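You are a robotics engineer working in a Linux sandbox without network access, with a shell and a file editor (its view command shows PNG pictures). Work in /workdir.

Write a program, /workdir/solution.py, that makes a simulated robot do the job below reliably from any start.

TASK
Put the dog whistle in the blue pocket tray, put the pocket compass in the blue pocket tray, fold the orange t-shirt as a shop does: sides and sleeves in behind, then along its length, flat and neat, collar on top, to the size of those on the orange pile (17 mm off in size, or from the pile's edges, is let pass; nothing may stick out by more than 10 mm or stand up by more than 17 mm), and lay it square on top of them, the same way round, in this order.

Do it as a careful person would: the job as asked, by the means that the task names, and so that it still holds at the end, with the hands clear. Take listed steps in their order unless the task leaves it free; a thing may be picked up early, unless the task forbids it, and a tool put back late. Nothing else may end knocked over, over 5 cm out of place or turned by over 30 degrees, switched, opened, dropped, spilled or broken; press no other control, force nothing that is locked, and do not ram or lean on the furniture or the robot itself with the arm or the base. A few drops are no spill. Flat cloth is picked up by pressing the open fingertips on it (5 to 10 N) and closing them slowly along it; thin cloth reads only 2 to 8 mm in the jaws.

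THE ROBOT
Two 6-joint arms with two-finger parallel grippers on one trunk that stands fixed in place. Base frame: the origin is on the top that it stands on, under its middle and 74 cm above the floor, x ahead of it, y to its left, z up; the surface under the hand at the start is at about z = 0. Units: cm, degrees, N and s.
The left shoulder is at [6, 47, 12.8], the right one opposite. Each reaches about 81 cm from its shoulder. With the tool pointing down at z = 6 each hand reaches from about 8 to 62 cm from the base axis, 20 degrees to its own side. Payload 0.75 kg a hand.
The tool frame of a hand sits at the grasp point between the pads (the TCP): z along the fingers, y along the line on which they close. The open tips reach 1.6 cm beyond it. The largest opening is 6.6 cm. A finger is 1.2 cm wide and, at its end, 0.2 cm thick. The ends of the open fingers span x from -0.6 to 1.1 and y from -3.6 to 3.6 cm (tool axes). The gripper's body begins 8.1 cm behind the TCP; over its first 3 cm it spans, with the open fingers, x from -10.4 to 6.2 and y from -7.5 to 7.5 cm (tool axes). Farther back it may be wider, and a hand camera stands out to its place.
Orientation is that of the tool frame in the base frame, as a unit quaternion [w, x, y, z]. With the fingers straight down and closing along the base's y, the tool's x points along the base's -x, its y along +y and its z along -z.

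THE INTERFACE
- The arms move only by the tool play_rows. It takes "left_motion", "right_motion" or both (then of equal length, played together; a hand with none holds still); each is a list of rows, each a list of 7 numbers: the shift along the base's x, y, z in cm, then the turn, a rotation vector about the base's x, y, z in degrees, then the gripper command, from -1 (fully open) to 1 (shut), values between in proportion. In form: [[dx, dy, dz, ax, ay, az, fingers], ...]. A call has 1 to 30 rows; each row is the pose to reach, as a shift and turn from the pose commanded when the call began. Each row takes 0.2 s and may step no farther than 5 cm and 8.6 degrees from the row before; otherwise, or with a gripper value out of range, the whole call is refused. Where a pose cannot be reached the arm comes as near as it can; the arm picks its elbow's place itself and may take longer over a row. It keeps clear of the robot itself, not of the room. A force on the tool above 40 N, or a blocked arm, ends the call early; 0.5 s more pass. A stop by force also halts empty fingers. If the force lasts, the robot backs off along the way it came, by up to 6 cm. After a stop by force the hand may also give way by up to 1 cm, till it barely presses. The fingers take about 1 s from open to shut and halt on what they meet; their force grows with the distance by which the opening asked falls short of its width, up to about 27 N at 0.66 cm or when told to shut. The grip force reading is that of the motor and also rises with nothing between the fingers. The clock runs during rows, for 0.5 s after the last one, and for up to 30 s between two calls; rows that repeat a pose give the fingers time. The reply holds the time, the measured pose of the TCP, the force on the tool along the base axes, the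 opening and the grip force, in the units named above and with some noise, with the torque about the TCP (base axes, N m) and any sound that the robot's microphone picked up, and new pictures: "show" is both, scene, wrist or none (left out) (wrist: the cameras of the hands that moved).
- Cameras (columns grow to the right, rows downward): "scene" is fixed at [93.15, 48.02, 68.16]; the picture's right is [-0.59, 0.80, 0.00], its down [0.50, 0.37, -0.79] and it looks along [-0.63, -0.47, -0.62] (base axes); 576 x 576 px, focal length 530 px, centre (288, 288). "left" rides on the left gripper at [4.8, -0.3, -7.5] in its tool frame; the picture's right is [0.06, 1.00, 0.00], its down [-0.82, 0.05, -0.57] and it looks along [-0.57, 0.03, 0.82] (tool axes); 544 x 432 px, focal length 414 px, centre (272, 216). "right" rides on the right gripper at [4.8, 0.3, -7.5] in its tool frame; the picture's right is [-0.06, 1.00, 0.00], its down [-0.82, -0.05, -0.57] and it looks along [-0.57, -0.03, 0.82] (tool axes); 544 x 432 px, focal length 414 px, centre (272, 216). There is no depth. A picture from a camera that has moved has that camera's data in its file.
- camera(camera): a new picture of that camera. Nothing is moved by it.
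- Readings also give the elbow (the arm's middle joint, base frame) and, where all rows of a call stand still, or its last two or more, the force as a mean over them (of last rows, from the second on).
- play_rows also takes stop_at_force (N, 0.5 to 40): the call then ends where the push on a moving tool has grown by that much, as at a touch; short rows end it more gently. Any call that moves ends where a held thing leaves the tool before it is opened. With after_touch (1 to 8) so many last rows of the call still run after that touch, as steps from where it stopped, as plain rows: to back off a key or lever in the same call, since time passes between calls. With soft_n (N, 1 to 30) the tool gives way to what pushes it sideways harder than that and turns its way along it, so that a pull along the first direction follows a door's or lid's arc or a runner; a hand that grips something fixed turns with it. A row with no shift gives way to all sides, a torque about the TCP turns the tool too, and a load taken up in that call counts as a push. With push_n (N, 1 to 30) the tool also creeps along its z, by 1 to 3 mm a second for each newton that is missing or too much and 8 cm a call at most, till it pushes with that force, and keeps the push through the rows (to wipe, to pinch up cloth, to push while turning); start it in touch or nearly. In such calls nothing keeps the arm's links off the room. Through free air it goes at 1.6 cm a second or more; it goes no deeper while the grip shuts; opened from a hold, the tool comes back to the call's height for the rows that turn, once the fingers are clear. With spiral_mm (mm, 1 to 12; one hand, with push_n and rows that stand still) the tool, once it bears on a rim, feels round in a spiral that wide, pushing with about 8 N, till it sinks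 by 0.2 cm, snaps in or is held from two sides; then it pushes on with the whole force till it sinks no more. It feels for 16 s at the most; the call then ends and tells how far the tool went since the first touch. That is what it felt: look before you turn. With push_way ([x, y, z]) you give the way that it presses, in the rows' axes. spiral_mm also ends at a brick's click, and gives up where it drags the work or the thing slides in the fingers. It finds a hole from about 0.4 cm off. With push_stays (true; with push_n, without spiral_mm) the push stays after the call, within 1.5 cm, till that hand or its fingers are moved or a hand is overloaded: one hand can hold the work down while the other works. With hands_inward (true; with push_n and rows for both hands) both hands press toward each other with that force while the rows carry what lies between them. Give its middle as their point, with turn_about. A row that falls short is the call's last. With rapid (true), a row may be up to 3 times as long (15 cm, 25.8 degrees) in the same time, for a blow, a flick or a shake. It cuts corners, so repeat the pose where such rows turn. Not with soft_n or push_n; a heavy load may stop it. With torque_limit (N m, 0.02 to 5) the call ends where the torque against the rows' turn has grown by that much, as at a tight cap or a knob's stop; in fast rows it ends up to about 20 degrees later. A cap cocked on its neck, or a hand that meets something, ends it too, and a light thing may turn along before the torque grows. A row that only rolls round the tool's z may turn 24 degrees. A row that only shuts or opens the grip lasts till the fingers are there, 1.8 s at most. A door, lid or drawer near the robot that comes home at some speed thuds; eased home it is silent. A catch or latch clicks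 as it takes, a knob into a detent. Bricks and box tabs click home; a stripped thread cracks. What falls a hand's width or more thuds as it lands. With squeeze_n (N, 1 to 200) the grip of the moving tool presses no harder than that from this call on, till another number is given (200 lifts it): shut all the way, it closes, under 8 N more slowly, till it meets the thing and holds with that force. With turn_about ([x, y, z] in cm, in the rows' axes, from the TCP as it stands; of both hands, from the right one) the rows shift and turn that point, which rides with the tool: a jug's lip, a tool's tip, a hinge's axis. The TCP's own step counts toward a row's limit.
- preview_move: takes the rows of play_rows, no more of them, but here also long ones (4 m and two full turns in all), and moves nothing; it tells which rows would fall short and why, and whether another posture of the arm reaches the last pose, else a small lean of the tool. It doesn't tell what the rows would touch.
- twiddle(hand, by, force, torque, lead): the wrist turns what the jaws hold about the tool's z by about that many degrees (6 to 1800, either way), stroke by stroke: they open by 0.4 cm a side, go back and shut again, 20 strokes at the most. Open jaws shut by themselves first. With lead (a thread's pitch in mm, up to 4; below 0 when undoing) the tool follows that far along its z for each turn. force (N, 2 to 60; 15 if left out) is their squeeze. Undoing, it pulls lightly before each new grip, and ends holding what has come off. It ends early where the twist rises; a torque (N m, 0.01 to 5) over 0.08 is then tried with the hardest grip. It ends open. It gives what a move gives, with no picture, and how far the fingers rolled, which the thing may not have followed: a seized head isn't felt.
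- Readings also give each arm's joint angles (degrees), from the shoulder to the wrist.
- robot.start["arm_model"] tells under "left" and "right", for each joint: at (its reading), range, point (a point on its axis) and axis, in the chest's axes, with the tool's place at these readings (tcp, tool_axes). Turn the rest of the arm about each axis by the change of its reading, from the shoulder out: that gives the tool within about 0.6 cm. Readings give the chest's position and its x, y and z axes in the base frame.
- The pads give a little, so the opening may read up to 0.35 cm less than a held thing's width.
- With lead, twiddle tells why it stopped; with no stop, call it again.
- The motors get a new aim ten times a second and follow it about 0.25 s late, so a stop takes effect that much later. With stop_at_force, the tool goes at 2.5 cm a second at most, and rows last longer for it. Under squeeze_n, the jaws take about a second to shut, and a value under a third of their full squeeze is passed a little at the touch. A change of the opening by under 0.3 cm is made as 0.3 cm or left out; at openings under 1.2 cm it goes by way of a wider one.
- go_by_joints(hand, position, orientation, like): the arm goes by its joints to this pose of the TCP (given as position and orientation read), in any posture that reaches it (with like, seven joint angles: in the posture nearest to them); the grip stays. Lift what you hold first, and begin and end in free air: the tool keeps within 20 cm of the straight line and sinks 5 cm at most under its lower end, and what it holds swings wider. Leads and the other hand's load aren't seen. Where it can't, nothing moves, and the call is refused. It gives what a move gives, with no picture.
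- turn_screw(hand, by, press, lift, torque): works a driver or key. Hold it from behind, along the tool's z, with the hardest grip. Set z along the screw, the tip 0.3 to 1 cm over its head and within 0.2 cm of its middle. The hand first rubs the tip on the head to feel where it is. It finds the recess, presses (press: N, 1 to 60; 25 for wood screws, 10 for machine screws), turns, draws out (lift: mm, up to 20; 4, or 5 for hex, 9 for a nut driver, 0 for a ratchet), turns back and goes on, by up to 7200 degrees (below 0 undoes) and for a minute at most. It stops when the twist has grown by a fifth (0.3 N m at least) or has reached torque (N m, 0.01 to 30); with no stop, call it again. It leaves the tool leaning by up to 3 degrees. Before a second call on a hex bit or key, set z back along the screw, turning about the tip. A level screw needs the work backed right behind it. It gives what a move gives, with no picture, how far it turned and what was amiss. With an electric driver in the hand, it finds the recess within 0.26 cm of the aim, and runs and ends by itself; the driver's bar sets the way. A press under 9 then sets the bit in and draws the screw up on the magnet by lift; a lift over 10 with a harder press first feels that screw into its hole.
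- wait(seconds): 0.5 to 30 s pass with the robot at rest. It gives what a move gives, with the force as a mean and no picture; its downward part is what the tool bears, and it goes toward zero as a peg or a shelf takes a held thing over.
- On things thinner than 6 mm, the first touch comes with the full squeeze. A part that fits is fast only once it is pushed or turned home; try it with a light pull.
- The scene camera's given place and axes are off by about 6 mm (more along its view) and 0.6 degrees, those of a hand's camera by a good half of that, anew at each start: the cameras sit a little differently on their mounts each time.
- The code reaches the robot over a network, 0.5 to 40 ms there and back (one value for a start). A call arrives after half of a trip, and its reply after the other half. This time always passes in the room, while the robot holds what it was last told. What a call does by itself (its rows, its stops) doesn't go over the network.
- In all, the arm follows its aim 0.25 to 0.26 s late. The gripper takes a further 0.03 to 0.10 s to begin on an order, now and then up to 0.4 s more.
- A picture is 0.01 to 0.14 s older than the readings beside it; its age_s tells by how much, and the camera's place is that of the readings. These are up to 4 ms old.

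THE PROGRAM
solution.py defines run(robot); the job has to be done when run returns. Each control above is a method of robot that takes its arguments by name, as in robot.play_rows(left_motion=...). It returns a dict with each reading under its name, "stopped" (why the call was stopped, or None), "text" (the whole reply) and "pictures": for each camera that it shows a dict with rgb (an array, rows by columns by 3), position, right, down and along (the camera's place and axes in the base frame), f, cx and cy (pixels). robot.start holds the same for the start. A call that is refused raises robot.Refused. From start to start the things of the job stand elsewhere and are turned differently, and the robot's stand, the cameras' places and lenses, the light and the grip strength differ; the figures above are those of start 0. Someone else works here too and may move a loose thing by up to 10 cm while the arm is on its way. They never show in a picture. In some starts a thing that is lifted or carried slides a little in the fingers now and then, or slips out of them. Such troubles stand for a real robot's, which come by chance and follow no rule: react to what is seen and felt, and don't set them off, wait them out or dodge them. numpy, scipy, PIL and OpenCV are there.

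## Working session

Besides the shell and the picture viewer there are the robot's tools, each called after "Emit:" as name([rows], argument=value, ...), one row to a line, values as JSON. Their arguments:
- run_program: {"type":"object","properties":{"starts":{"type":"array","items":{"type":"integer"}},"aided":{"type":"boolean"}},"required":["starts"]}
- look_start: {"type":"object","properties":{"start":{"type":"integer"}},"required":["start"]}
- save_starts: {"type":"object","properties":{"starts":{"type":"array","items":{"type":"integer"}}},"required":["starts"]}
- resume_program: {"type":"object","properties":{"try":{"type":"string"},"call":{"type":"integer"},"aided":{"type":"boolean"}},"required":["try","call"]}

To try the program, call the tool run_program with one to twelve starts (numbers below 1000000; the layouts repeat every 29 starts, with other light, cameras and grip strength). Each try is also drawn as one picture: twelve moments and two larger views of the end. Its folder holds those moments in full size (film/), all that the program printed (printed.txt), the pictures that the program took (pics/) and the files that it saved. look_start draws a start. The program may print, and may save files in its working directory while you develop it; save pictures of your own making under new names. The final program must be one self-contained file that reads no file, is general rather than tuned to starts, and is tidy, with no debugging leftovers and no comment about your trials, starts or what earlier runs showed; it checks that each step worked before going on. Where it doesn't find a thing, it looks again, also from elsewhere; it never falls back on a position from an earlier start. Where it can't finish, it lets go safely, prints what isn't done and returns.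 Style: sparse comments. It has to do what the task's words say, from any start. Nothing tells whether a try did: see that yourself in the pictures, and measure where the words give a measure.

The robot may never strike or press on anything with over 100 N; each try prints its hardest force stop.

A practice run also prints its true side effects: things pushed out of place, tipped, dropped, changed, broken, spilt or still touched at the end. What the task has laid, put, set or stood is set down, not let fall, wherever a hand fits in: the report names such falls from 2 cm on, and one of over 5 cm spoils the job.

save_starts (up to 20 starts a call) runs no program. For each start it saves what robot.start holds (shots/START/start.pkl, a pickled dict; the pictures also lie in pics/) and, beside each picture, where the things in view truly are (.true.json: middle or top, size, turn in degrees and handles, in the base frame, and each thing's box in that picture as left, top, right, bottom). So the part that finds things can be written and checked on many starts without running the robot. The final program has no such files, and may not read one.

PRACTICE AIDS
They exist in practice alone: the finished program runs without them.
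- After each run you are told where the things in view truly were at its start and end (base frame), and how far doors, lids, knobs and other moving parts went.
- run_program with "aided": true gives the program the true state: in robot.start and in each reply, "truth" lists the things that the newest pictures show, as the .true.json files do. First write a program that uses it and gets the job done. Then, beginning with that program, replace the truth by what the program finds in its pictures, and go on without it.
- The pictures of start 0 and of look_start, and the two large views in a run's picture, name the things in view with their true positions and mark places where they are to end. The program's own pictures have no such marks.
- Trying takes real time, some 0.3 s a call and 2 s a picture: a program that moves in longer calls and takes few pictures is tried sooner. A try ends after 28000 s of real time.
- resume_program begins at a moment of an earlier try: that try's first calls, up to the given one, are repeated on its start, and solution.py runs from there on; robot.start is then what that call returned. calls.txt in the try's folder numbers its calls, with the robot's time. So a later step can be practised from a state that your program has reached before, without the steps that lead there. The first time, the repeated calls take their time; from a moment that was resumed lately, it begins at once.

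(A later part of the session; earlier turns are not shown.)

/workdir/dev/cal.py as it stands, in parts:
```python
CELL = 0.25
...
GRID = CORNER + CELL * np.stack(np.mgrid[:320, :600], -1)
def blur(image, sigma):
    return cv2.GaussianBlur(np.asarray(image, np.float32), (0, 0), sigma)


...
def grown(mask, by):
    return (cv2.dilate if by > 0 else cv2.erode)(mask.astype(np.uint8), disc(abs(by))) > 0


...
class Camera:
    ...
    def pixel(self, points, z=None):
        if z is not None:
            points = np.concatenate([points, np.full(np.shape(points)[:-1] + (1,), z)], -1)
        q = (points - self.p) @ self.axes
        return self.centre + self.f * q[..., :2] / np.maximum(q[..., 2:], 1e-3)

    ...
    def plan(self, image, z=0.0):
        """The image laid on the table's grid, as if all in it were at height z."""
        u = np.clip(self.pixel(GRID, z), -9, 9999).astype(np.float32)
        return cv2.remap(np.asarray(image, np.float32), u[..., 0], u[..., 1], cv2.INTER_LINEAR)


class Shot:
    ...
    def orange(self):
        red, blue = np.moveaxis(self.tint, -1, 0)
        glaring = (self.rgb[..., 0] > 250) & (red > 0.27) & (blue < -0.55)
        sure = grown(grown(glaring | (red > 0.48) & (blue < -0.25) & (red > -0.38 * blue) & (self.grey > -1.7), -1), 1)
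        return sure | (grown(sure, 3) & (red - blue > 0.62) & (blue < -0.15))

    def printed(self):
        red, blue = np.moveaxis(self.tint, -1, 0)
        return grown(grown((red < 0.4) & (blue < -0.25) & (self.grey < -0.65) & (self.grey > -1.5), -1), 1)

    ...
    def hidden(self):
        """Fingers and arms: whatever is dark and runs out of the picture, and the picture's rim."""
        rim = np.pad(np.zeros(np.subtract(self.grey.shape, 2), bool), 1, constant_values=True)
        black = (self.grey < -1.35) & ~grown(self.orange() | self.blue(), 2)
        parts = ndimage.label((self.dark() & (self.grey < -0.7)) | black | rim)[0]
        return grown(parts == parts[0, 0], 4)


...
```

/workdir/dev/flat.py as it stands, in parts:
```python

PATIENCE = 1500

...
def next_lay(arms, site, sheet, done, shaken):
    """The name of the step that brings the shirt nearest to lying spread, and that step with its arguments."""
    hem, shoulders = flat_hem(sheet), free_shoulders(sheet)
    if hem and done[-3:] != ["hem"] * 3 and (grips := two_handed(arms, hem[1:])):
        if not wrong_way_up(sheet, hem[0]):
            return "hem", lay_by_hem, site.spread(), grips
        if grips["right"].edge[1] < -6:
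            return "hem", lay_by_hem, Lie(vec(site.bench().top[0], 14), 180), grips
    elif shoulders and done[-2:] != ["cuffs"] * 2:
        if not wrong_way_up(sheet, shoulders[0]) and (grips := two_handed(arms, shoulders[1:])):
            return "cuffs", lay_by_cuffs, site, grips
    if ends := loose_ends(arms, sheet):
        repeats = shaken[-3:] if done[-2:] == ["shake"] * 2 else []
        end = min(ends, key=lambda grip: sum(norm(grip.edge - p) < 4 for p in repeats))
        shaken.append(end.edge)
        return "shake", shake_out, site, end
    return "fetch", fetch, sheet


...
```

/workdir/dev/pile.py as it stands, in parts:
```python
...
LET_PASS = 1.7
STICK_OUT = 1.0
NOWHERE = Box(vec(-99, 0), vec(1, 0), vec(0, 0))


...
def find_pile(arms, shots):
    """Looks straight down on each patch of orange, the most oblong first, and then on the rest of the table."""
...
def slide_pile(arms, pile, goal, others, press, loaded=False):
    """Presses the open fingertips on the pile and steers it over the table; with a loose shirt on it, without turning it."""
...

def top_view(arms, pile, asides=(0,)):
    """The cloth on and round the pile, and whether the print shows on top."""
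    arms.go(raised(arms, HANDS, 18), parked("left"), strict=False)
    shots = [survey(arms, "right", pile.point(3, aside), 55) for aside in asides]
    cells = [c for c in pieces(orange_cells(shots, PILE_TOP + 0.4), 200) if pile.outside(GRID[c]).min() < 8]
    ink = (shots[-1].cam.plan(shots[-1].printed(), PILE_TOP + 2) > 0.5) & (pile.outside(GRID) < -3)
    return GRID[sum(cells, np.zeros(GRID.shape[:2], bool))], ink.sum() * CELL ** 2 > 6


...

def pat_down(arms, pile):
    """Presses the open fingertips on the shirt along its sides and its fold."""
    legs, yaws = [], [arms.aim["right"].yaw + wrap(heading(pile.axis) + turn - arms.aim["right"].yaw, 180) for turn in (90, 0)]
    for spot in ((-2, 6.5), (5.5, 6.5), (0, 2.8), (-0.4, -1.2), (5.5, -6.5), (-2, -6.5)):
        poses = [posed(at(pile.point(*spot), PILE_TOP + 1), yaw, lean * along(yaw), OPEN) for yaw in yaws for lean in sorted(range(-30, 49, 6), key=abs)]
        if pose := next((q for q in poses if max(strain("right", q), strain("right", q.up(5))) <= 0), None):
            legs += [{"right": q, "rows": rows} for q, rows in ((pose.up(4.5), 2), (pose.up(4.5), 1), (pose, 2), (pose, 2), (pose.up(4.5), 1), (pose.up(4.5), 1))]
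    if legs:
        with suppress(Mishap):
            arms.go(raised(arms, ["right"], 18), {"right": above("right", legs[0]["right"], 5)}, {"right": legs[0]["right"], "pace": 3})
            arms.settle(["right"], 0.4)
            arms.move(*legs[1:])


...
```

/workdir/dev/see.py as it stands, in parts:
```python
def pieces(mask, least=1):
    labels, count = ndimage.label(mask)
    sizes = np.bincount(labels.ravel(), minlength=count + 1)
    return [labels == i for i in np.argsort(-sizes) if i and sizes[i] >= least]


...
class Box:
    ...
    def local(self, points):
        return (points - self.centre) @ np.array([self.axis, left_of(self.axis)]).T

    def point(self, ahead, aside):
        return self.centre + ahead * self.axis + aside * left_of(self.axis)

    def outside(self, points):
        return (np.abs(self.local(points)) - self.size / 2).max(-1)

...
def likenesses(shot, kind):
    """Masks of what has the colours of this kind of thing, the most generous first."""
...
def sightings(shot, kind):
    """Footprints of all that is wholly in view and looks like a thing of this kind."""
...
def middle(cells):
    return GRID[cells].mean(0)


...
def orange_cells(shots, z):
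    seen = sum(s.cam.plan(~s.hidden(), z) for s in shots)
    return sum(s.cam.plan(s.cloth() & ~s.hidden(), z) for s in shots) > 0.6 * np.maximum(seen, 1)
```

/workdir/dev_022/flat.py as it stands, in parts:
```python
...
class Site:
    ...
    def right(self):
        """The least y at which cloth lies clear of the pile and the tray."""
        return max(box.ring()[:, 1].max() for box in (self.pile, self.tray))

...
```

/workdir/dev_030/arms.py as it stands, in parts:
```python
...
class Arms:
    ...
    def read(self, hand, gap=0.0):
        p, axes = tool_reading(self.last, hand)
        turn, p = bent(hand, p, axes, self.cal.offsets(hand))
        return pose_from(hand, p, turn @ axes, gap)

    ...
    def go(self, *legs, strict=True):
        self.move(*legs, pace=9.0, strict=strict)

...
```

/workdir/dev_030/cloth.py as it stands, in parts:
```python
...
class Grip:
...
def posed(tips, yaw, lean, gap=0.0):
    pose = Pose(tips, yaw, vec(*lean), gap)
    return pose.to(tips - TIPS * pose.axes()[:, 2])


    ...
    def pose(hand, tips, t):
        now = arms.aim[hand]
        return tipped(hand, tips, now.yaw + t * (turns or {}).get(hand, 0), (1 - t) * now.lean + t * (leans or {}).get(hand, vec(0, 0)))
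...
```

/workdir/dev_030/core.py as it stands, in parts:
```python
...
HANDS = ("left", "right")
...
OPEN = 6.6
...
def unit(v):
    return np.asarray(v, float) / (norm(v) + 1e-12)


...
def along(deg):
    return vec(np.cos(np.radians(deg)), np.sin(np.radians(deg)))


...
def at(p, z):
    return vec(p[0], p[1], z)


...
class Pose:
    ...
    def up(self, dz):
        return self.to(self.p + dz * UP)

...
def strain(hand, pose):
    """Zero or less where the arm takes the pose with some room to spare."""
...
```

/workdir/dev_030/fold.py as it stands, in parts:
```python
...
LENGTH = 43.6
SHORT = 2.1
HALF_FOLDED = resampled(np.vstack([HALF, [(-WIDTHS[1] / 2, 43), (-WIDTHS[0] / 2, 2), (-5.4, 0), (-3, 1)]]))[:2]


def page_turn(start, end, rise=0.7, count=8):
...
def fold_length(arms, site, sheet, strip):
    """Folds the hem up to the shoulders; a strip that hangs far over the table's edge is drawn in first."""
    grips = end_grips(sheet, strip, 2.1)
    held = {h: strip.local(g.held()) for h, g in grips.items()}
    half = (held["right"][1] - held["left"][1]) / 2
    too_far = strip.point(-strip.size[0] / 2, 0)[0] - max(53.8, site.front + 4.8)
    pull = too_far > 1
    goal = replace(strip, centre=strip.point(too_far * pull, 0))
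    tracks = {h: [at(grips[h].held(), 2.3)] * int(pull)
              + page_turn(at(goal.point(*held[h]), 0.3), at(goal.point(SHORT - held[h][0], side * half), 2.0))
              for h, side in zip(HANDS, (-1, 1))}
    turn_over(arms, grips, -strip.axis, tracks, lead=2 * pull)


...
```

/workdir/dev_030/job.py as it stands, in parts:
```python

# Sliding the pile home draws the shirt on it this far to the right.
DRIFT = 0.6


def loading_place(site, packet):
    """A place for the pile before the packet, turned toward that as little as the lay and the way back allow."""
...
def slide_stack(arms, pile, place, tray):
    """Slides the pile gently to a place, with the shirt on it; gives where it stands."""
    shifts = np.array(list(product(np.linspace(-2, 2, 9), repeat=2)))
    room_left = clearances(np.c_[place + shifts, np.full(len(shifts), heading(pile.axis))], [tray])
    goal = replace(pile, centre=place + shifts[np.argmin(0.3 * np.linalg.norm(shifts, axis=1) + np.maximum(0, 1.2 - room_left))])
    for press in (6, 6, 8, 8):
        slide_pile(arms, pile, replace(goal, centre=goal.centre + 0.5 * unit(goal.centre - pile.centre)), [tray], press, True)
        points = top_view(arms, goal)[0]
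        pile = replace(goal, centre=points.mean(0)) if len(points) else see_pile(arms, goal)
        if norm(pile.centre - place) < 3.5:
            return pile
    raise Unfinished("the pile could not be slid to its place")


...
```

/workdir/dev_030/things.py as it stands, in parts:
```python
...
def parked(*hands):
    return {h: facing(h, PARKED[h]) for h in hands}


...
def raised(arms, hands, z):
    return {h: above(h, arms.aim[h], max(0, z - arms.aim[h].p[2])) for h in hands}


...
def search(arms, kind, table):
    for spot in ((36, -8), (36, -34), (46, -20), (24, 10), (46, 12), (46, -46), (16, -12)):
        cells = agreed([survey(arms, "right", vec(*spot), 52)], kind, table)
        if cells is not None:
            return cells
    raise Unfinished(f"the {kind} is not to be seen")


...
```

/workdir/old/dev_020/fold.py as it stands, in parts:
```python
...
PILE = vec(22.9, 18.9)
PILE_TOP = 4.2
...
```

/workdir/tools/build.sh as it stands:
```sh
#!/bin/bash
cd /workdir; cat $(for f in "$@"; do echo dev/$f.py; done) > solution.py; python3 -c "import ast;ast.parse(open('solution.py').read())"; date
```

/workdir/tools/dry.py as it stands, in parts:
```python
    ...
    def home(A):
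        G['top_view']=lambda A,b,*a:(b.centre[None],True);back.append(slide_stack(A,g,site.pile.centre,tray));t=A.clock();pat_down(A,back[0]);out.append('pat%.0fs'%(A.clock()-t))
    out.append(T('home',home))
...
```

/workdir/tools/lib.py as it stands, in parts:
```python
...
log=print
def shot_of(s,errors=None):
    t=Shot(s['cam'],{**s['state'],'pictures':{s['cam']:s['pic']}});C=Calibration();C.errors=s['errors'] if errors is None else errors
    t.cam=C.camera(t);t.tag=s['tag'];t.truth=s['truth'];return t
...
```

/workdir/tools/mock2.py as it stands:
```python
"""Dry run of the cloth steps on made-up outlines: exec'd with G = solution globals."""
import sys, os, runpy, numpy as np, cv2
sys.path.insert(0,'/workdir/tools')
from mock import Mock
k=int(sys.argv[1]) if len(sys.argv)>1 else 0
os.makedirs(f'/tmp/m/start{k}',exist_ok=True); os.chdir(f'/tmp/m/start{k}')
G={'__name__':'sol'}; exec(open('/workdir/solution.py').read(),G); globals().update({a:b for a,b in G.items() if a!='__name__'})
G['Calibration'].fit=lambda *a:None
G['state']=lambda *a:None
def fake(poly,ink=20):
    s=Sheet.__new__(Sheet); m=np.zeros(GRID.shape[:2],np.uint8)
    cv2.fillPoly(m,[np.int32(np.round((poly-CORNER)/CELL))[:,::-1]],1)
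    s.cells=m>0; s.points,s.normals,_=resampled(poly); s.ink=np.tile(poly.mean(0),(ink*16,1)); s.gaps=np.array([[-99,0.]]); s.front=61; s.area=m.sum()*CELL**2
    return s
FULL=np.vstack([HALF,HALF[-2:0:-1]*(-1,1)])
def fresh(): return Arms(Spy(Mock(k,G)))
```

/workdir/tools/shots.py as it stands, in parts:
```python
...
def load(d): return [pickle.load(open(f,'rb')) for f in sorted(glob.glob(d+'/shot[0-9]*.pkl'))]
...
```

View /workdir/view/a.png

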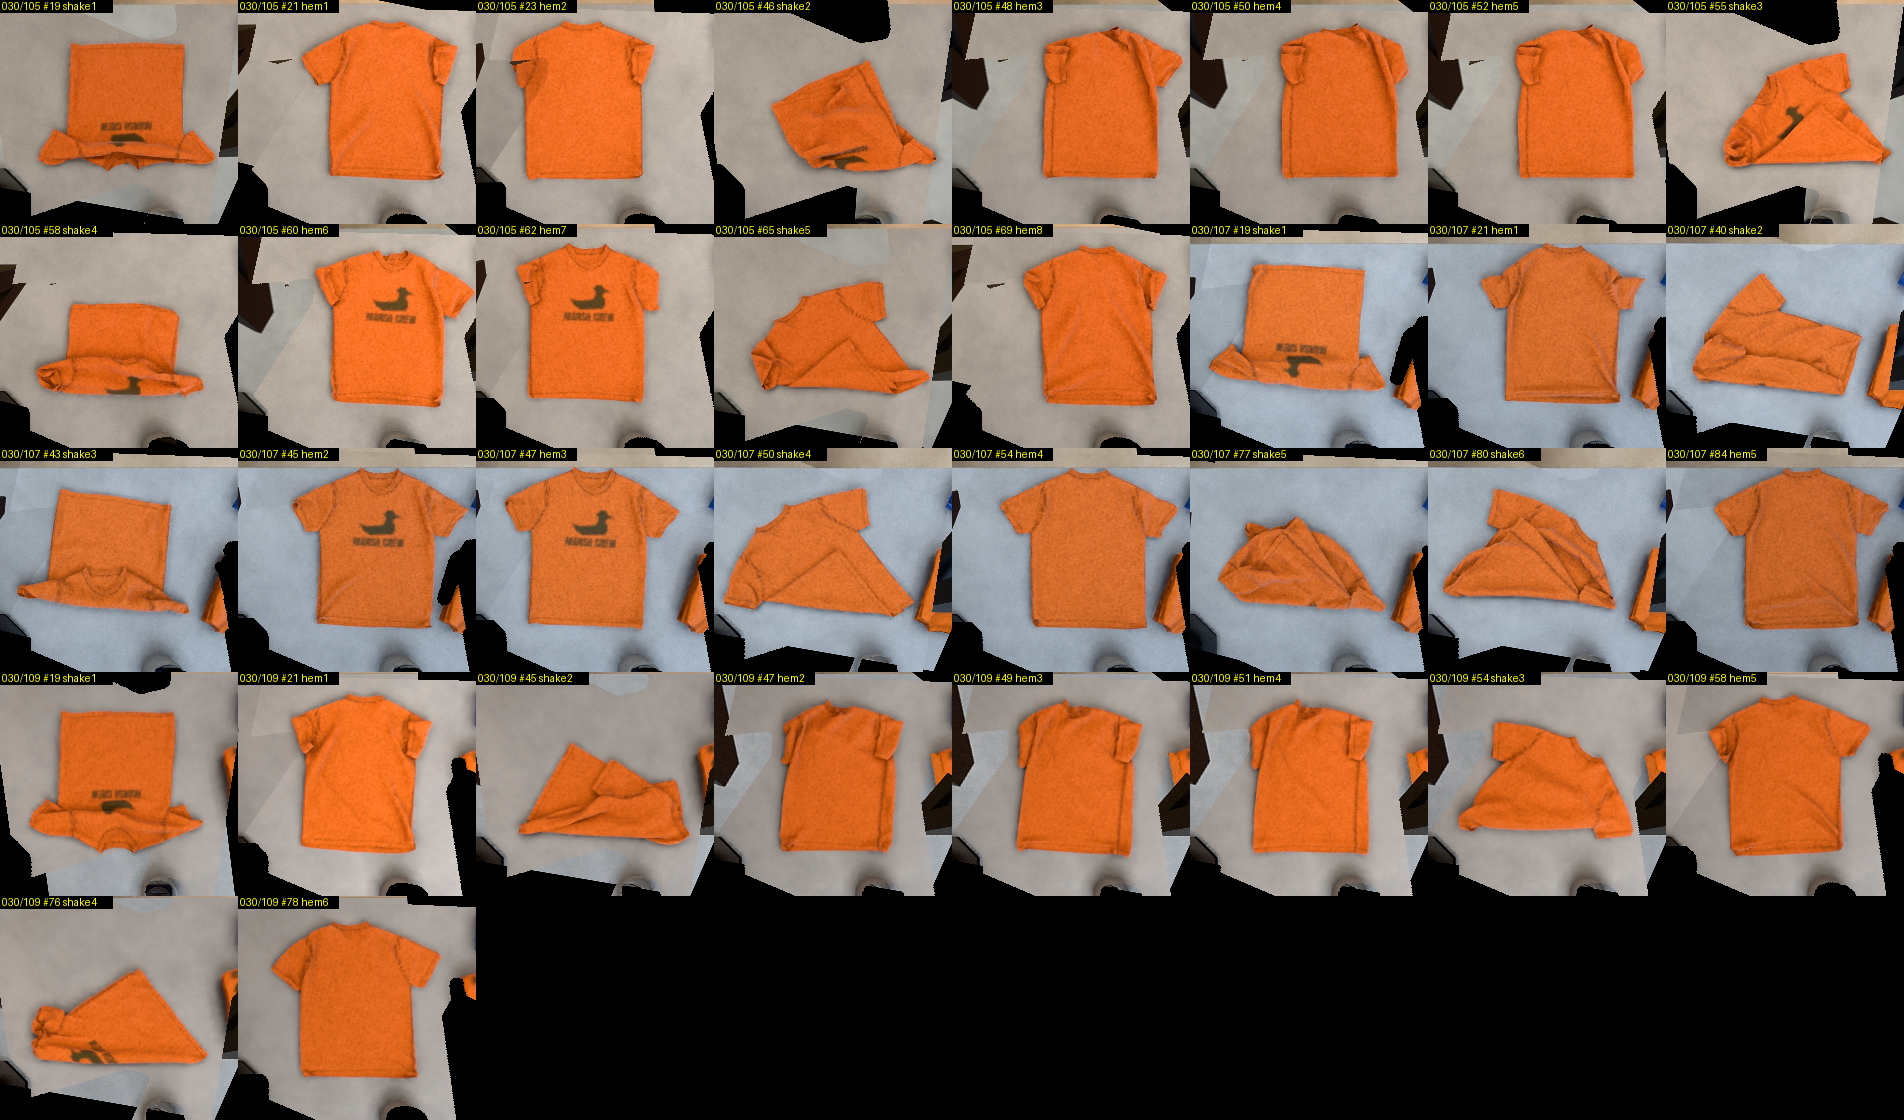

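```bash
cd /workdir/dev; export OMP_NUM_THREADS=1; python - <<'E'
def sub(f,a,b):
    s=open(f).read();assert s.count(a)==1,(f,a,s.count(a));open(f,'w').write(s.replace(a,b))
sub('flat.py','done[-3:] != ["hem"] * 3','done[-2:] != ["hem"] * 2')
sub('flat.py','PATIENCE = 1500','PATIENCE = 1900')
sub('job.py','''# Sliding the pile home draws the shirt on it this far to the right.
DRIFT = 0.6


''','')
sub('fold.py','''SHORT = 2.1
''','''SHORT = 2.1
# Sliding the pile home draws the upper half of the shirt on it this far to the right.
DRIFT = 0.6
''')
sub('fold.py','side * half), 2.0))','side * half + DRIFT / 2), 2.0))')
sub('pile.py','''STICK_OUT = 1.0
''','''STICK_OUT = 1.0
STAND_UP = 1.7
''')
s=open('pile.py').read()
a=s.index('def top_view');b=s.index('def pat_down')
s=s[:a]+'''def top_views(arms, pile, *asides):
    arms.go(raised(arms, HANDS, 18), parked("left"), strict=False)
    return [survey(arms, "right", pile.point(3, aside), 55) for aside in asides]


def stack_in(shots, pile):
    """The cloth on and round the pile."""
    cells = [c for c in pieces(orange_cells(shots, PILE_TOP + 0.4), 200) if pile.outside(GRID[c]).min() < 8]
    return GRID[sum(cells, np.zeros(GRID.shape[:2], bool))]


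def hump(shots, pile, step=0.125):
    """How far the highest place on the stack stands above the rest, from two pictures taken side by side."""
    ahead, aside = np.mgrid[-9:11:step, -9:9:step]
    spots, heights = pile.point(ahead[..., None], aside[..., None]), PILE_TOP + np.arange(0, 6.5, 0.1)
    baseline = unit(pile.local(shots[1].cam.p[:2]) - pile.local(shots[0].cam.p[:2]))
    scores = np.ones((len(heights), *ahead.shape))
    for shot in shots:
        image = np.float32(np.dstack([blur(np.log(shot.rgb.mean(-1) + 4), 0.9), ~shot.hidden()]))
        for score, z in zip(scores, heights):
            grey, seen = cv2.split(cv2.remap(image, np.float32(shot.cam.pixel(spots, z)), None, cv2.INTER_LINEAR))
            slope = np.dstack(np.gradient(grey)) @ baseline
            score *= seen * np.clip(slope / np.sqrt(blur(slope ** 2, 0.4 / step) + 1e-9), -2, 2)
    scores = np.array([blur(score, 0.7 / step) for score in scores])
    top = ndimage.median_filter(heights[scores.argmax(0)], 9)
    sure = grown((scores.max(0) > 0.3) & (top < heights[-6]), -4) & (np.abs(ahead - 0.5) < 7.8) & (np.abs(aside) < 6.8)
    return top[sure].max() - np.median(top[sure]) if sure.any() else 0.0


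def over_the_edges(shots, pile):
    return pile.outside(stack_in(shots, pile)).max() - LET_PASS


def out_of_shape(shots, pile):
    cloth = pile.local(stack_in(shots, pile))
    edges = [[(side * cloth[np.abs(cloth[:, 0] - ahead) < 0.5, 1]).max(initial=0) for ahead in range(-8, 10)] for side in (1, -1)]
    sticking_out = max(max(edge) - np.percentile(edge, 75) for edge in edges)
    return max(*(np.ptp(cloth, axis=0) - PILE - LET_PASS), sticking_out - STICK_OUT, 1.1 * hump(shots, pile) - STAND_UP)


def misfit(arms, pile, measure):
    """By how much the shirt on the pile, seen from above both its sides, goes beyond what is let pass."""
    shots = top_views(arms, pile, 8, -8)
    ink = (sum(shot.cam.plan(shot.printed(), PILE_TOP + 2) for shot in shots) > 0.5) & (pile.outside(GRID) < -3)
    return measure(shots, pile) if ink.sum() * CELL ** 2 > 6 and len(stack_in(shots, pile)) else np.inf


'''+s[b:]
open('pile.py','w').write(s)
sub('job.py','''        slide_pile(arms, pile, replace(goal, centre=goal.centre + 0.5 * unit(goal.centre - pile.centre)), [tray], press, True)
        points = top_view(arms, goal)[0]
''','''        slide_pile(arms, pile, replace(goal, centre=goal.centre + 0.04 * (goal.centre - pile.centre)), [tray], press, True)
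        points = stack_in(top_views(arms, goal, 0), goal)
''')
E
cd ..; cat > /tmp/mf.py <<'E'
exec(open('/workdir/tools/lib.py').read())
def nums(s): return np.array([float(x) for x in s.split()])
for d in sorted(glob.glob('/workdir/runs/029_start*')+glob.glob('/workdir/runs/030_start*')):
    L=open(d+'/log.txt').read().split('\n');last=[];print(d[-3:],end=' ')
    for i,l in enumerate(L):
        m=re.match(r'   shot (\d+) (\w+) (\w+)',l)
        if m: last=(last+[(int(m[1]),m[3])])[-2:]
        if l.startswith('* stereo') and last[-1][1] in ('piled','back'):
            name=last[-1][1];m=re.search(r'Box\(\[([^]]*)\] (-?\d+) ',L[i-1]);seen=Box(nums(m[1]),along(float(m[2])),PILE)
            g=[pickle.load(open(d+f'/shot{j:03d}.pkl','rb')) for j,_ in last];sh=[shot_of(s) for s in g]
            T=[t for s in g for t in s['truth'] or [] if t['name']=='orange t-shirt']
            top_views=lambda *a:sh
            print(name,'%.2f'%misfit(None,seen,over_the_edges if name=='piled' else out_of_shape),('hump %.1f'%hump(sh,seen)+(' T%.1f'%(T[0]['top_z']-4.2) if T else '')) if name=='back' else '',end=' | ')
    print()
d='/workdir/runs/030_start104'
S=[shot_of(pickle.load(open(d+f'/shot{j:03d}.pkl','rb'))) for j in (35,36,37,39,40,11)];shots=S[:3];rest=S[3:]
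def survey(a,h,spot,dist): print('look',spot);return rest.pop(0)
print(find_pile(None,shots))
E
python /tmp/mf.py; sed -i "s/G\['top_view'\]=lambda A,b,\*a:(b.centre\[None\],True)/G['top_views']=lambda *a:None;G['stack_in']=lambda s,b:b.centre[None]/" tools/dry.py; tools/build.sh core cal arms see things shirt cloth flat fold pile job dev exp
```

```text
100 piled -0.77  | back -0.38 hump 1.2 T3.7 | 
t33 piled -0.62  | piled -0.66  | piled -0.94  | back -0.60 hump 1.0 T3.5 | 
t35 piled -0.28  | piled -0.01  | back -0.08 hump 0.6 T3.2 | 
t36 piled -0.63  | piled 0.40  | piled 0.13  | back -0.60 hump 1.0 T3.6 | 
t48 piled -0.61  | piled -0.62  | back -0.28 hump 0.5 T3.2 | 
t57 piled -0.20  | piled -0.37  | back -0.66 hump 0.9 T3.2 | 
t59 piled -0.28  | piled -0.47  | back 1.49 hump 2.9 T3.2 | 
t61 piled -0.62  | back -0.71 hump 0.9 T3.3 | 
t71 
t72 piled -1.03  | back -0.49 hump 1.1 T3.6 | 
t76 piled -0.51  | piled -0.15  | back -0.12 hump 1.1 T3.5 | 
t81 piled -1.00  | back -0.50 hump 0.8 T3.2 | piled -0.65  | back -0.75 hump 0.6 T2.9 | 
101 piled 0.04  | piled -0.97  | back -0.76 hump 0.8 | 
102 piled -0.66  | back -0.16 hump 1.4 | 
103 piled -0.70  | back -0.60 hump 1.0 | 
104 
105 piled -0.86  | back 0.35 hump 0.9 | piled -0.67  | back -0.70 hump 0.5 | 
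106 piled -0.70  | back -0.47 hump 0.8 | 
107 piled 0.36  | piled -0.48  | back 0.22 hump 0.7 | piled -0.65  | back -0.79 hump 0.7 | 
108 
109 piled -0.18  | back 0.16 hump 0.6 | piled 0.37  | piled -0.78  | back -0.29 hump 1.0 | 
110 piled -0.76  | back -0.78 hump 0.8 | 
111 piled -0.76  | back -0.60 hump 1.0 | 
112 piled -1.35  | back -0.75 hump 0.8 | 
look [ 28. -30.]
look [ 29.8 -25.2]
look [ 23.6 -23.9]
Box(centre=array([ 24.1, -23.8]), axis=array([ 0.9, -0.4]), size=array([22.9, 18.9]))
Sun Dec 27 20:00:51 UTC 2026
```

```bash
cd /workdir; export OMP_NUM_THREADS=1; (timeout 500 python tools/dry.py 0 0,13 x &  timeout 500 python tools/dry.py 1 23,24 x; wait); tools/build.sh core cal arms see things shirt cloth flat fold pile job; python -m pyflakes solution.py 2>&1 | head; wc solution.py; grep -n '#' solution.py; awk 'length>150' solution.py | wc -l; python - <<'E'
import ast,re,collections
s=open('/workdir/solution.py').read();t=ast.parse(s)
names=[n.name for n in ast.walk(t) if isinstance(n,(ast.FunctionDef,ast.ClassDef))]+[x.id for n in t.body if isinstance(n,ast.Assign) for g in n.targets for x in ast.walk(g) if isinstance(x,ast.Name)]
print('unused',[n for n in set(names) if len(re.findall(r'\b'+n+r'\b',s))<2])
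top=[n.name for n in t.body if isinstance(n,(ast.FunctionDef,ast.ClassDef))];print('dups',[k for k,v in collections.Counter(top).items() if v>1])
import builtins
G={};exec(s,G)
def walk(c):
    yield c
    for k in c.co_consts:
        if hasattr(k,'co_code'): yield from walk(k)
import dis
print('undefined',{i.argval for c in walk(compile(s,'s','exec')) for i in dis.get_instructions(c) if i.opname=='LOAD_GLOBAL' and i.argval not in G and not hasattr(builtins,i.argval)})
print('blank-line faults',[m.start() and s[:m.start()].count('\n')+2 for m in re.finditer(r'[^\n]\n\n?(def|class|@data) ',s) if '@dataclass' not in s[m.start()-25:m.end()-4]])
E
```

```text
0 ends clear 1.9 2.3 shift [0. 0.] head -13->-6 (0.8s) pat16s
23 ends clear 1.5 0.6 shift [0. 0.] head 18->0 (0.6s) pat20s
13 ends clear 0.5 1.2 shift [0. 0.] left:strain5 head -5->-5 (0.6s) pat16s
24 ends clear 1.5 2.1 shift [0. 0.] head -3->-3 (0.7s) pat16s
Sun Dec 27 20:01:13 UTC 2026
python3.13: No module named pyflakes
 1933 11804 90127 solution.py
841:# Half the flat shirt as (across, down from the collar's tips), from the neck round to the middle of the hem.
1420:# The strip's width at the chest and at the hem, which opens a little when the shirt is lifted.
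1424:# Sliding the pile home draws the upper half of the shirt on it this far to the right.
2
unused []
dups []
undefined set()
blank-line faults []
```

```bash
cd /workdir/dev; export OMP_NUM_THREADS=1; python - <<'E'
def sub(f,a,b):
    s=open(f).read();assert s.count(a)==1,(f,a,s.count(a));open(f,'w').write(s.replace(a,b))
sub('pile.py','''    sure = grown((scores.max(0) > 0.3) & (top < heights[-6]), -4) & (np.abs(ahead - 0.5) < 7.8) & (np.abs(aside) < 6.8)
    return top[sure].max() - np.median(top[sure]) if sure.any() else 0.0
''','''    sure = grown(scores.max(0) > 0.3, -2) & (ndimage.morphological_gradient(top, 3) < 0.45)
    surface = pieces(sure & (np.abs(ahead - 0.5) < 7.8) & (np.abs(aside) < 6.8), 2000)
    return top[surface[0]].max() - np.median(top[surface[0]]) if surface else 0.0
''')
sub('pile.py','1.1 * hump(shots, pile) - STAND_UP','hump(shots, pile) + FLUFF - STAND_UP')
sub('pile.py','''STAND_UP = 1.7
''','''STAND_UP = 1.7
# A freshly folded shirt is this much thicker than those of the pile.
FLUFF = 0.35
''')
E
cd ..; python /tmp/mf.py | sed 's/piled [-0-9.]*  | //g'; awk 'length>150' solution.py; sed -n '/^def loading_place/,$p' dev/job.py
```

```text
100 back -0.15 hump 1.2 T3.7 | 
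t33 back -0.35 hump 1.0 T3.5 | 
t35 back -0.08 hump 0.6 T3.2 | 
t36 back -0.35 hump 1.0 T3.6 | 
t48 back -0.28 hump 0.5 T3.2 | 
t57 back -0.45 hump 0.9 T3.2 | 
t59 back -0.55 hump 0.8 T3.2 | 
t61 back -0.45 hump 0.9 T3.3 | 
t71 
t72 back -0.25 hump 1.1 T3.6 | 
t76 back -0.12 hump 1.1 T3.5 | 
t81 back -0.50 hump 0.8 T3.2 | back -0.75 hump 0.6 T2.9 | 
101 back -0.55 hump 0.8 | 
102 back 0.05 hump 1.4 | 
103 back -0.35 hump 1.0 | 
104 
105 back 0.35 hump 0.9 | back -0.70 hump 0.5 | 
106 back -0.47 hump 0.8 | 
107 back 0.22 hump 0.6 | back -0.65 hump 0.7 | 
108 
109 back 0.16 hump 0.6 | back -0.29 hump 1.0 | 
110 back -0.55 hump 0.8 | 
111 back -0.35 hump 1.0 | 
112 back -0.45 hump 0.9 | 
look [ 28. -30.]
look [ 29.8 -25.2]
look [ 23.6 -23.9]
Box(centre=array([ 24.1, -23.8]), axis=array([ 0.9, -0.4]), size=array([22.9, 18.9]))
        poses = [posed(at(pile.point(*spot), PILE_TOP + 1), yaw, lean * along(yaw), OPEN) for yaw in yaws for lean in sorted(range(-30, 49, 6), key=abs)]
            legs += [{"right": q, "rows": rows} for q, rows in ((pose.up(4.5), 2), (pose.up(4.5), 1), (pose, 2), (pose, 2), (pose.up(4.5), 1), (pose.up(4.5), 1))]
def loading_place(site, packet):
    """A place for the pile before the packet, turned toward that as little as the lay and the way back allow."""
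    def box_for(turn):
        return Box(packet.point(packet.size[0] / 2 + 2.6 + PILE / 2 @ np.abs(along(askew - turn)), 0), rotated(site.pile.axis, turn), PILE)

    def cost(turn):
        back = route(box_for(turn), replace(box_for(turn), centre=site.pile.centre), [site.tray], 0)
        return abs(turn) / 12 + 3 * max(0, 1.0 - clearances(passed(back[:-1]), [site.tray]).min())

    askew = wrap(heading(-packet.axis) - heading(site.pile.axis))
    return box_for(min({np.clip(askew - np.clip(askew, -most, most), -19, 19) for most in (6, 0)}, key=cost))


def fit_on_pile(arms, site, sheet, packet):
    """Lays the packet on the pile that stands before it; gives the misfit."""
    target = replace(site.pile, centre=site.pile.point(0, DRIFT))
    for thickness in (0.42, 0.42, 0.05, 0.05):
        try:
            lay_on_pile(arms, sheet, packet, target, thickness)
            return misfit(arms, target, over_the_edges)
        except Mishap:
            give_up_hold(arms, (32, 30))
        sheet = look_over(arms, site, packet.centre, 46, 1.5)
        if not (packet := as_packet(sheet, site)):
            break
    return np.inf


def slide_stack(arms, pile, place, tray):
    """Slides the pile gently to a place, with the shirt on it; gives where it stands."""
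    shifts = np.array(list(product(np.linspace(-2, 2, 9), repeat=2)))
    room_left = clearances(np.c_[place + shifts, np.full(len(shifts), heading(pile.axis))], [tray])
    goal = replace(pile, centre=place + shifts[np.argmin(0.3 * np.linalg.norm(shifts, axis=1) + np.maximum(0, 1.2 - room_left))])
    for press in (6, 6, 8, 8):
        slide_pile(arms, pile, replace(goal, centre=goal.centre + 0.04 * (goal.centre - pile.centre)), [tray], press, True)
        points = stack_in(top_views(arms, goal, 0), goal)
        pile = replace(goal, centre=points.mean(0)) if len(points) else see_pile(arms, goal)
        if norm(pile.centre - place) < 3.5:
            return pile
    raise Unfinished("the pile could not be slid to its place")


def stack_shirt(arms, site, sheet, packet):
    """Brings the pile up to the packet, lays that on top and slides the pile back. Gives the misfit, or None to begin anew."""
    arms.go(parked("left"))
    pile = see_pile(arms, site.pile)
    if norm(pile.centre - site.pile.centre) > 3:
        site = replace(site, pile=pile)
    near = replace(site, pile=bring_pile(arms, pile, loading_place(site, packet), [site.tray, packet]))
    del arms.obstacles["pile"]
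    allowed = -0.1 if arms.clock() < PATIENCE - 400 else 2.5
    if fit_on_pile(arms, near, sheet, packet) < allowed:
        pile = slide_stack(arms, near.pile, site.pile.centre, site.tray)
        pat_down(arms, pile)
        if (off := misfit(arms, pile, out_of_shape)) < allowed:
            return off
        near = replace(site, pile=slide_stack(arms, pile, near.pile.centre, site.tray))
    take_off(arms, near)
    bring_pile(arms, see_pile(arms, near.pile), site.pile, [site.tray])
    arms.obstacles["pile"] = site.pile, PILE_TOP
    return None


def do_job(arms, todo):
    shots = first_look(arms)
    table, pile = Table(shots), find_pile(arms, shots)
    guesses = {kind: agreed(shots, kind, table) for kind in ("tray", "whistle", "compass")}
    guesses = {kind: None if cells is None else middle(cells) for kind, cells in guesses.items()}
    tray = see_tray(arms, guesses["tray"], table)[1]
    for kind, end in (("whistle", -1), ("compass", 1)):
        tray = stow(arms, kind, end, guesses[kind], tray, table, pile)
        todo.pop(0)
    site = Site(pile, tray, table.edge)
    arms.obstacles = {"pile": (pile, PILE_TOP), "tray": (tray, TRAY_TOP)}
    heap = Sheet([shot for shot in shots if shot.cam.p[2] > 35], pile, site.front)
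    centre = middle(heap.cells) if heap.area > 50 else vec(32, 25)
    while (off := stack_shirt(arms, site, *fold_shirt(arms, site, look_over(arms, site, centre, 46)))) is None:
        centre = vec(32, 32)
    if off > 0:
        raise Unfinished(f"the t-shirt lies on the pile, but {10 * off:.1f} mm farther out than is let pass")
    todo.pop(0)


def run(robot):
    arms = Arms(robot)
    todo = ["putting the whistle in the tray", "putting the compass in the tray", "folding the t-shirt and laying it square on the pile"]
    try:
        do_job(arms, todo)
    except (Unfinished, Mishap) as trouble:
        print(f"Stopped: {trouble}.")
    try:
        give_up_hold(arms)
    except Mishap as trouble:
        print(f"The hands could not be parked: {trouble}.")
    if todo:
        print(f"Not done: {'; '.join(todo)}.")
```

Emit:
save_starts(starts=[500,501,502,503,504,505,506,507,508,509,510,511,512,513,514,515,516,517,518,519])

```text
shots/500: start.pkl, pics/000_scene.true.json, pics/000_right.true.json, pics/000_left.true.json
shots/501: start.pkl, pics/000_scene.true.json, pics/000_right.true.json, pics/000_left.true.json
shots/502: start.pkl, pics/000_scene.true.json, pics/000_right.true.json, pics/000_left.true.json
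shots/503: start.pkl, pics/000_scene.true.json, pics/000_right.true.json, pics/000_left.true.json
shots/504: start.pkl, pics/000_scene.true.json, pics/000_right.true.json, pics/000_left.true.json
shots/505: start.pkl, pics/000_scene.true.json, pics/000_right.true.json, pics/000_left.true.json
shots/506: start.pkl, pics/000_scene.true.json, pics/000_right.true.json, pics/000_left.true.json
shots/507: start.pkl, pics/000_scene.true.json, pics/000_right.true.json, pics/000_left.true.json
shots/508: start.pkl, pics/000_scene.true.json, pics/000_right.true.json, pics/000_left.true.json
shots/509: start.pkl, pics/000_scene.true.json, pics/000_right.true.json, pics/000_left.true.json
shots/510: start.pkl, pics/000_scene.true.json, pics/000_right.true.json, pics/000_left.true.json
shots/511: start.pkl, pics/000_scene.true.json, pics/000_right.true.json, pics/000_left.true.json
shots/512: start.pkl, pics/000_scene.true.json, pics/000_right.true.json, pics/000_left.true.json
shots/513: start.pkl, pics/000_scene.true.json, pics/000_right.true.json, pics/000_left.true.json
shots/514: start.pkl, pics/000_scene.true.json, pics/000_right.true.json, pics/000_left.true.json
shots/515: start.pkl, pics/000_scene.true.json, pics/000_right.true.json, pics/000_left.true.json
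shots/516: start.pkl, pics/000_scene.true.json, pics/000_right.true.json, pics/000_left.true.json
shots/517: start.pkl, pics/000_scene.true.json, pics/000_right.true.json, pics/000_left.true.json
shots/518: start.pkl, pics/000_scene.true.json, pics/000_right.true.json, pics/000_left.true.json
shots/519: start.pkl, pics/000_scene.true.json, pics/000_right.true.json, pics/000_left.true.json
```

Emit:
save_starts(starts=[520,521,522,523,524,525,526,527,528,529,530,531,532,533,534,535,536,537,538,539])

```text
shots/520: start.pkl, pics/000_scene.true.json, pics/000_right.true.json, pics/000_left.true.json
shots/521: start.pkl, pics/000_scene.true.json, pics/000_right.true.json, pics/000_left.true.json
shots/522: start.pkl, pics/000_scene.true.json, pics/000_right.true.json, pics/000_left.true.json
shots/523: start.pkl, pics/000_scene.true.json, pics/000_right.true.json, pics/000_left.true.json
shots/524: start.pkl, pics/000_scene.true.json, pics/000_right.true.json, pics/000_left.true.json
shots/525: start.pkl, pics/000_scene.true.json, pics/000_right.true.json, pics/000_left.true.json
shots/526: start.pkl, pics/000_scene.true.json, pics/000_right.true.json, pics/000_left.true.json
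shots/527: start.pkl, pics/000_scene.true.json, pics/000_right.true.json, pics/000_left.true.json
shots/528: start.pkl, pics/000_scene.true.json, pics/000_right.true.json, pics/000_left.true.json
shots/529: start.pkl, pics/000_scene.true.json, pics/000_right.true.json, pics/000_left.true.json
shots/530: start.pkl, pics/000_scene.true.json, pics/000_right.true.json, pics/000_left.true.json
shots/531: start.pkl, pics/000_scene.true.json, pics/000_right.true.json, pics/000_left.true.json
shots/532: start.pkl, pics/000_scene.true.json, pics/000_right.true.json, pics/000_left.true.json
shots/533: start.pkl, pics/000_scene.true.json, pics/000_right.true.json, pics/000_left.true.json
shots/534: start.pkl, pics/000_scene.true.json, pics/000_right.true.json, pics/000_left.true.json
shots/535: start.pkl, pics/000_scene.true.json, pics/000_right.true.json, pics/000_left.true.json
shots/536: start.pkl, pics/000_scene.true.json, pics/000_right.true.json, pics/000_left.true.json
shots/537: start.pkl, pics/000_scene.true.json, pics/000_right.true.json, pics/000_left.true.json
shots/538: start.pkl, pics/000_scene.true.json, pics/000_right.true.json, pics/000_left.true.json
shots/539: start.pkl, pics/000_scene.true.json, pics/000_right.true.json, pics/000_left.true.json
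```

```bash
cd /workdir; export OMP_NUM_THREADS=1; python - <<'E'
s=open('dev/pile.py').read()
a=s.index('        poses = [posed(at(pile.point(*spot)');b=s.index('    if legs:')
s=s[:a]+'''        tips = at(pile.point(*spot), PILE_TOP + 1)
        poses = [posed(tips, yaw, lean * along(yaw), OPEN) for yaw in yaws for lean in sorted(range(-30, 49, 6), key=abs)]
        if pose := next((q for q in poses if max(strain("right", q), strain("right", q.up(5))) <= 0), None):
            legs += [{"right": pose.up(dz), "rows": rows} for dz, rows in ((4.5, 2), (4.5, 1), (0, 2), (0, 2), (4.5, 1), (4.5, 1))]
'''+s[b:]
open('dev/pile.py','w').write(s)
E
cat > /tmp/p.py <<'E'
exec(open('/workdir/tools/lib.py').read())
import json
ims=[];labs=[];miss=[];ml=[]
for k in range(500,540):
    st=pickle.load(open(f'/workdir/shots/{k}/start.pkl','rb'));row=[]
    for c in ('scene','left','right'):
        s=Shot(c,st);T=json.load(open(f'/workdir/shots/{k}/pics/000_{c}.true.json'))['things'];o=c[0]+':'
        hid=s.hidden()
        for kind,n in (('whistle','dog whistle'),('compass','pocket compass'),('tray','blue pocket tray')):
            t=[t for t in T if t['name']==n and 'box' in t]
            if not t: continue
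            l,u,r,b=map(int,t[0]['box']);H,W=hid.shape
            if l<6 or u<6 or r>W-6 or b>H-6: continue
            F=sightings(s,kind);P=[s.cam.pixel(middle(f),1) for f in F]
            ok=[f.sum()/16 for f,p in zip(F,P) if l<p[0]<r and u<p[1]<b]
            o+=f'{kind[0]}{ok[0]:.0f} ' if ok else kind[0].upper()+'! '
            if not ok:
                w=np.s_[max(0,u-15):b+15,max(0,l-15):r+15];m=np.uint8(255*np.dstack([likenesses(s,kind)[0],hid,s.orange()]))
                miss.append(np.hstack([cv2.resize(x[w],(110,110)) for x in (s.rgb,m)]));ml.append(f'{k} {c} {kind}')
        row.append(o.ljust(20)+'L%.2f'%(np.log(blur(s.rgb,1.2)+4).mean(-1)-s.grey)[0,0])
        if c!='scene' and s.orange().sum()>1500:
            im=s.rgb.copy();cl=s.cloth();im[cl&~grown(cl,-2)]=(0,255,0);im[s.printed()&cl]=(255,0,255);ims.append(cv2.resize(im,(204,162),interpolation=cv2.INTER_AREA));labs.append(f'{k} {c}')
    print(k,*row)
contact(ims,'view/a.png',9,None,labs);contact(miss,'view/b.png',7,None,ml)
E
python /tmp/p.py
```

```text
500 s:w7 c15            L5.30 l:                  L5.32 r:W!                L5.31
501 s:w10 c21           L5.25 l:c19               L5.39 r:                  L5.17
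502 s:w8 c18            L5.11 l:                  L5.08 r:w7                L5.14
503 s:w8 c21            L5.13 l:                  L5.12 r:w8                L5.27
504 s:w9 c18            L5.36 l:                  L5.32 r:w8                L5.31
505 s:w7 c16            L5.14 l:                  L5.03 r:w7                L5.03
506 s:w8 c16            L5.08 l:                  L5.18 r:w7                L5.09
507 s:w5 c23            L5.13 l:                  L5.27 r:                  L5.09
508 s:w10 c15           L5.05 l:                  L5.10 r:w4                L5.04
509 s:w11 c19           L5.10 l:                  L5.12 r:w10               L5.07
510 s:w6 c17            L4.99 l:c22               L5.10 r:w7                L4.97
511 s:w11 c20           L5.36 l:                  L5.52 r:C!                L5.40
512 s:W! c19            L5.18 l:C!                L5.09 r:w6                L5.06
513 s:w8 c20            L5.11 l:C!                L5.17 r:w8                L5.14
514 s:w9 c24            L5.06 l:c21               L5.06 r:                  L5.18
515 s:w11 c19           L5.19 l:W! C!             L5.13 r:w8 c21            L5.07
516 s:w10 c20           L5.19 l:                  L5.26 r:                  L5.19
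517 s:w9 c15            L5.35 l:                  L5.16 r:w8                L5.19
518 s:w9 c16            L5.32 l:                  L5.30 r:w7                L5.45
519 s:w10 c20           L5.11 l:c13               L5.28 r:                  L5.25
520 s:w7 c18            L5.09 l:C!                L5.09 r:W! c22            L4.93
521 s:w8 c20            L5.24 l:C!                L5.37 r:w7 C!             L5.41
522 s:w7 c17            L5.14 l:                  L5.21 r:w7 C!             L5.24
523 s:w7 c21            L5.07 l:                  L5.17 r:w8 c22            L5.00
524 s:w8 c16            L5.24 l:C!                L5.40 r:w8 C!             L5.29
525 s:w6 c17            L5.16 l:                  L5.18 r:w7 C!             L5.32
526 s:w9 c17            L5.24 l:                  L5.17 r:                  L5.00
527 s:w7 c19            L5.12 l:C!                L5.02 r:w9 C!             L5.08
528 s:w11 c21           L5.13 l:C!                L5.15 r:w8 c19            L5.12
529 s:W! c20            L5.05 l:                  L5.17 r:                  L4.96
530 s:w13 c18           L5.15 l:c18               L5.04 r:w8                L5.10
531 s:w11 c20           L5.21 l:                  L5.26 r:w7                L5.13
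532 s:w11 c20           L5.16 l:                  L5.11 r:w7                L5.31
533 s:W! c19            L5.12 l:c19               L5.22 r:w8 c20            L5.08
534 s:w9 c18            L5.14 l:                  L5.16 r:w8                L5.16
535 s:w7 c20            L5.16 l:                  L5.06 r:w8                L5.03
536 s:w8 c19            L5.10 l:                  L5.18 r:                  L5.07
537 s:w9 c20            L5.16 l:                  L5.16 r:w7                L5.19
538 s:w5 C!             L5.35 l:                  L5.52 r:w8                L5.26
539 s:w7 c18            L5.06 l:                  L5.01 r:w7                L5.02
```

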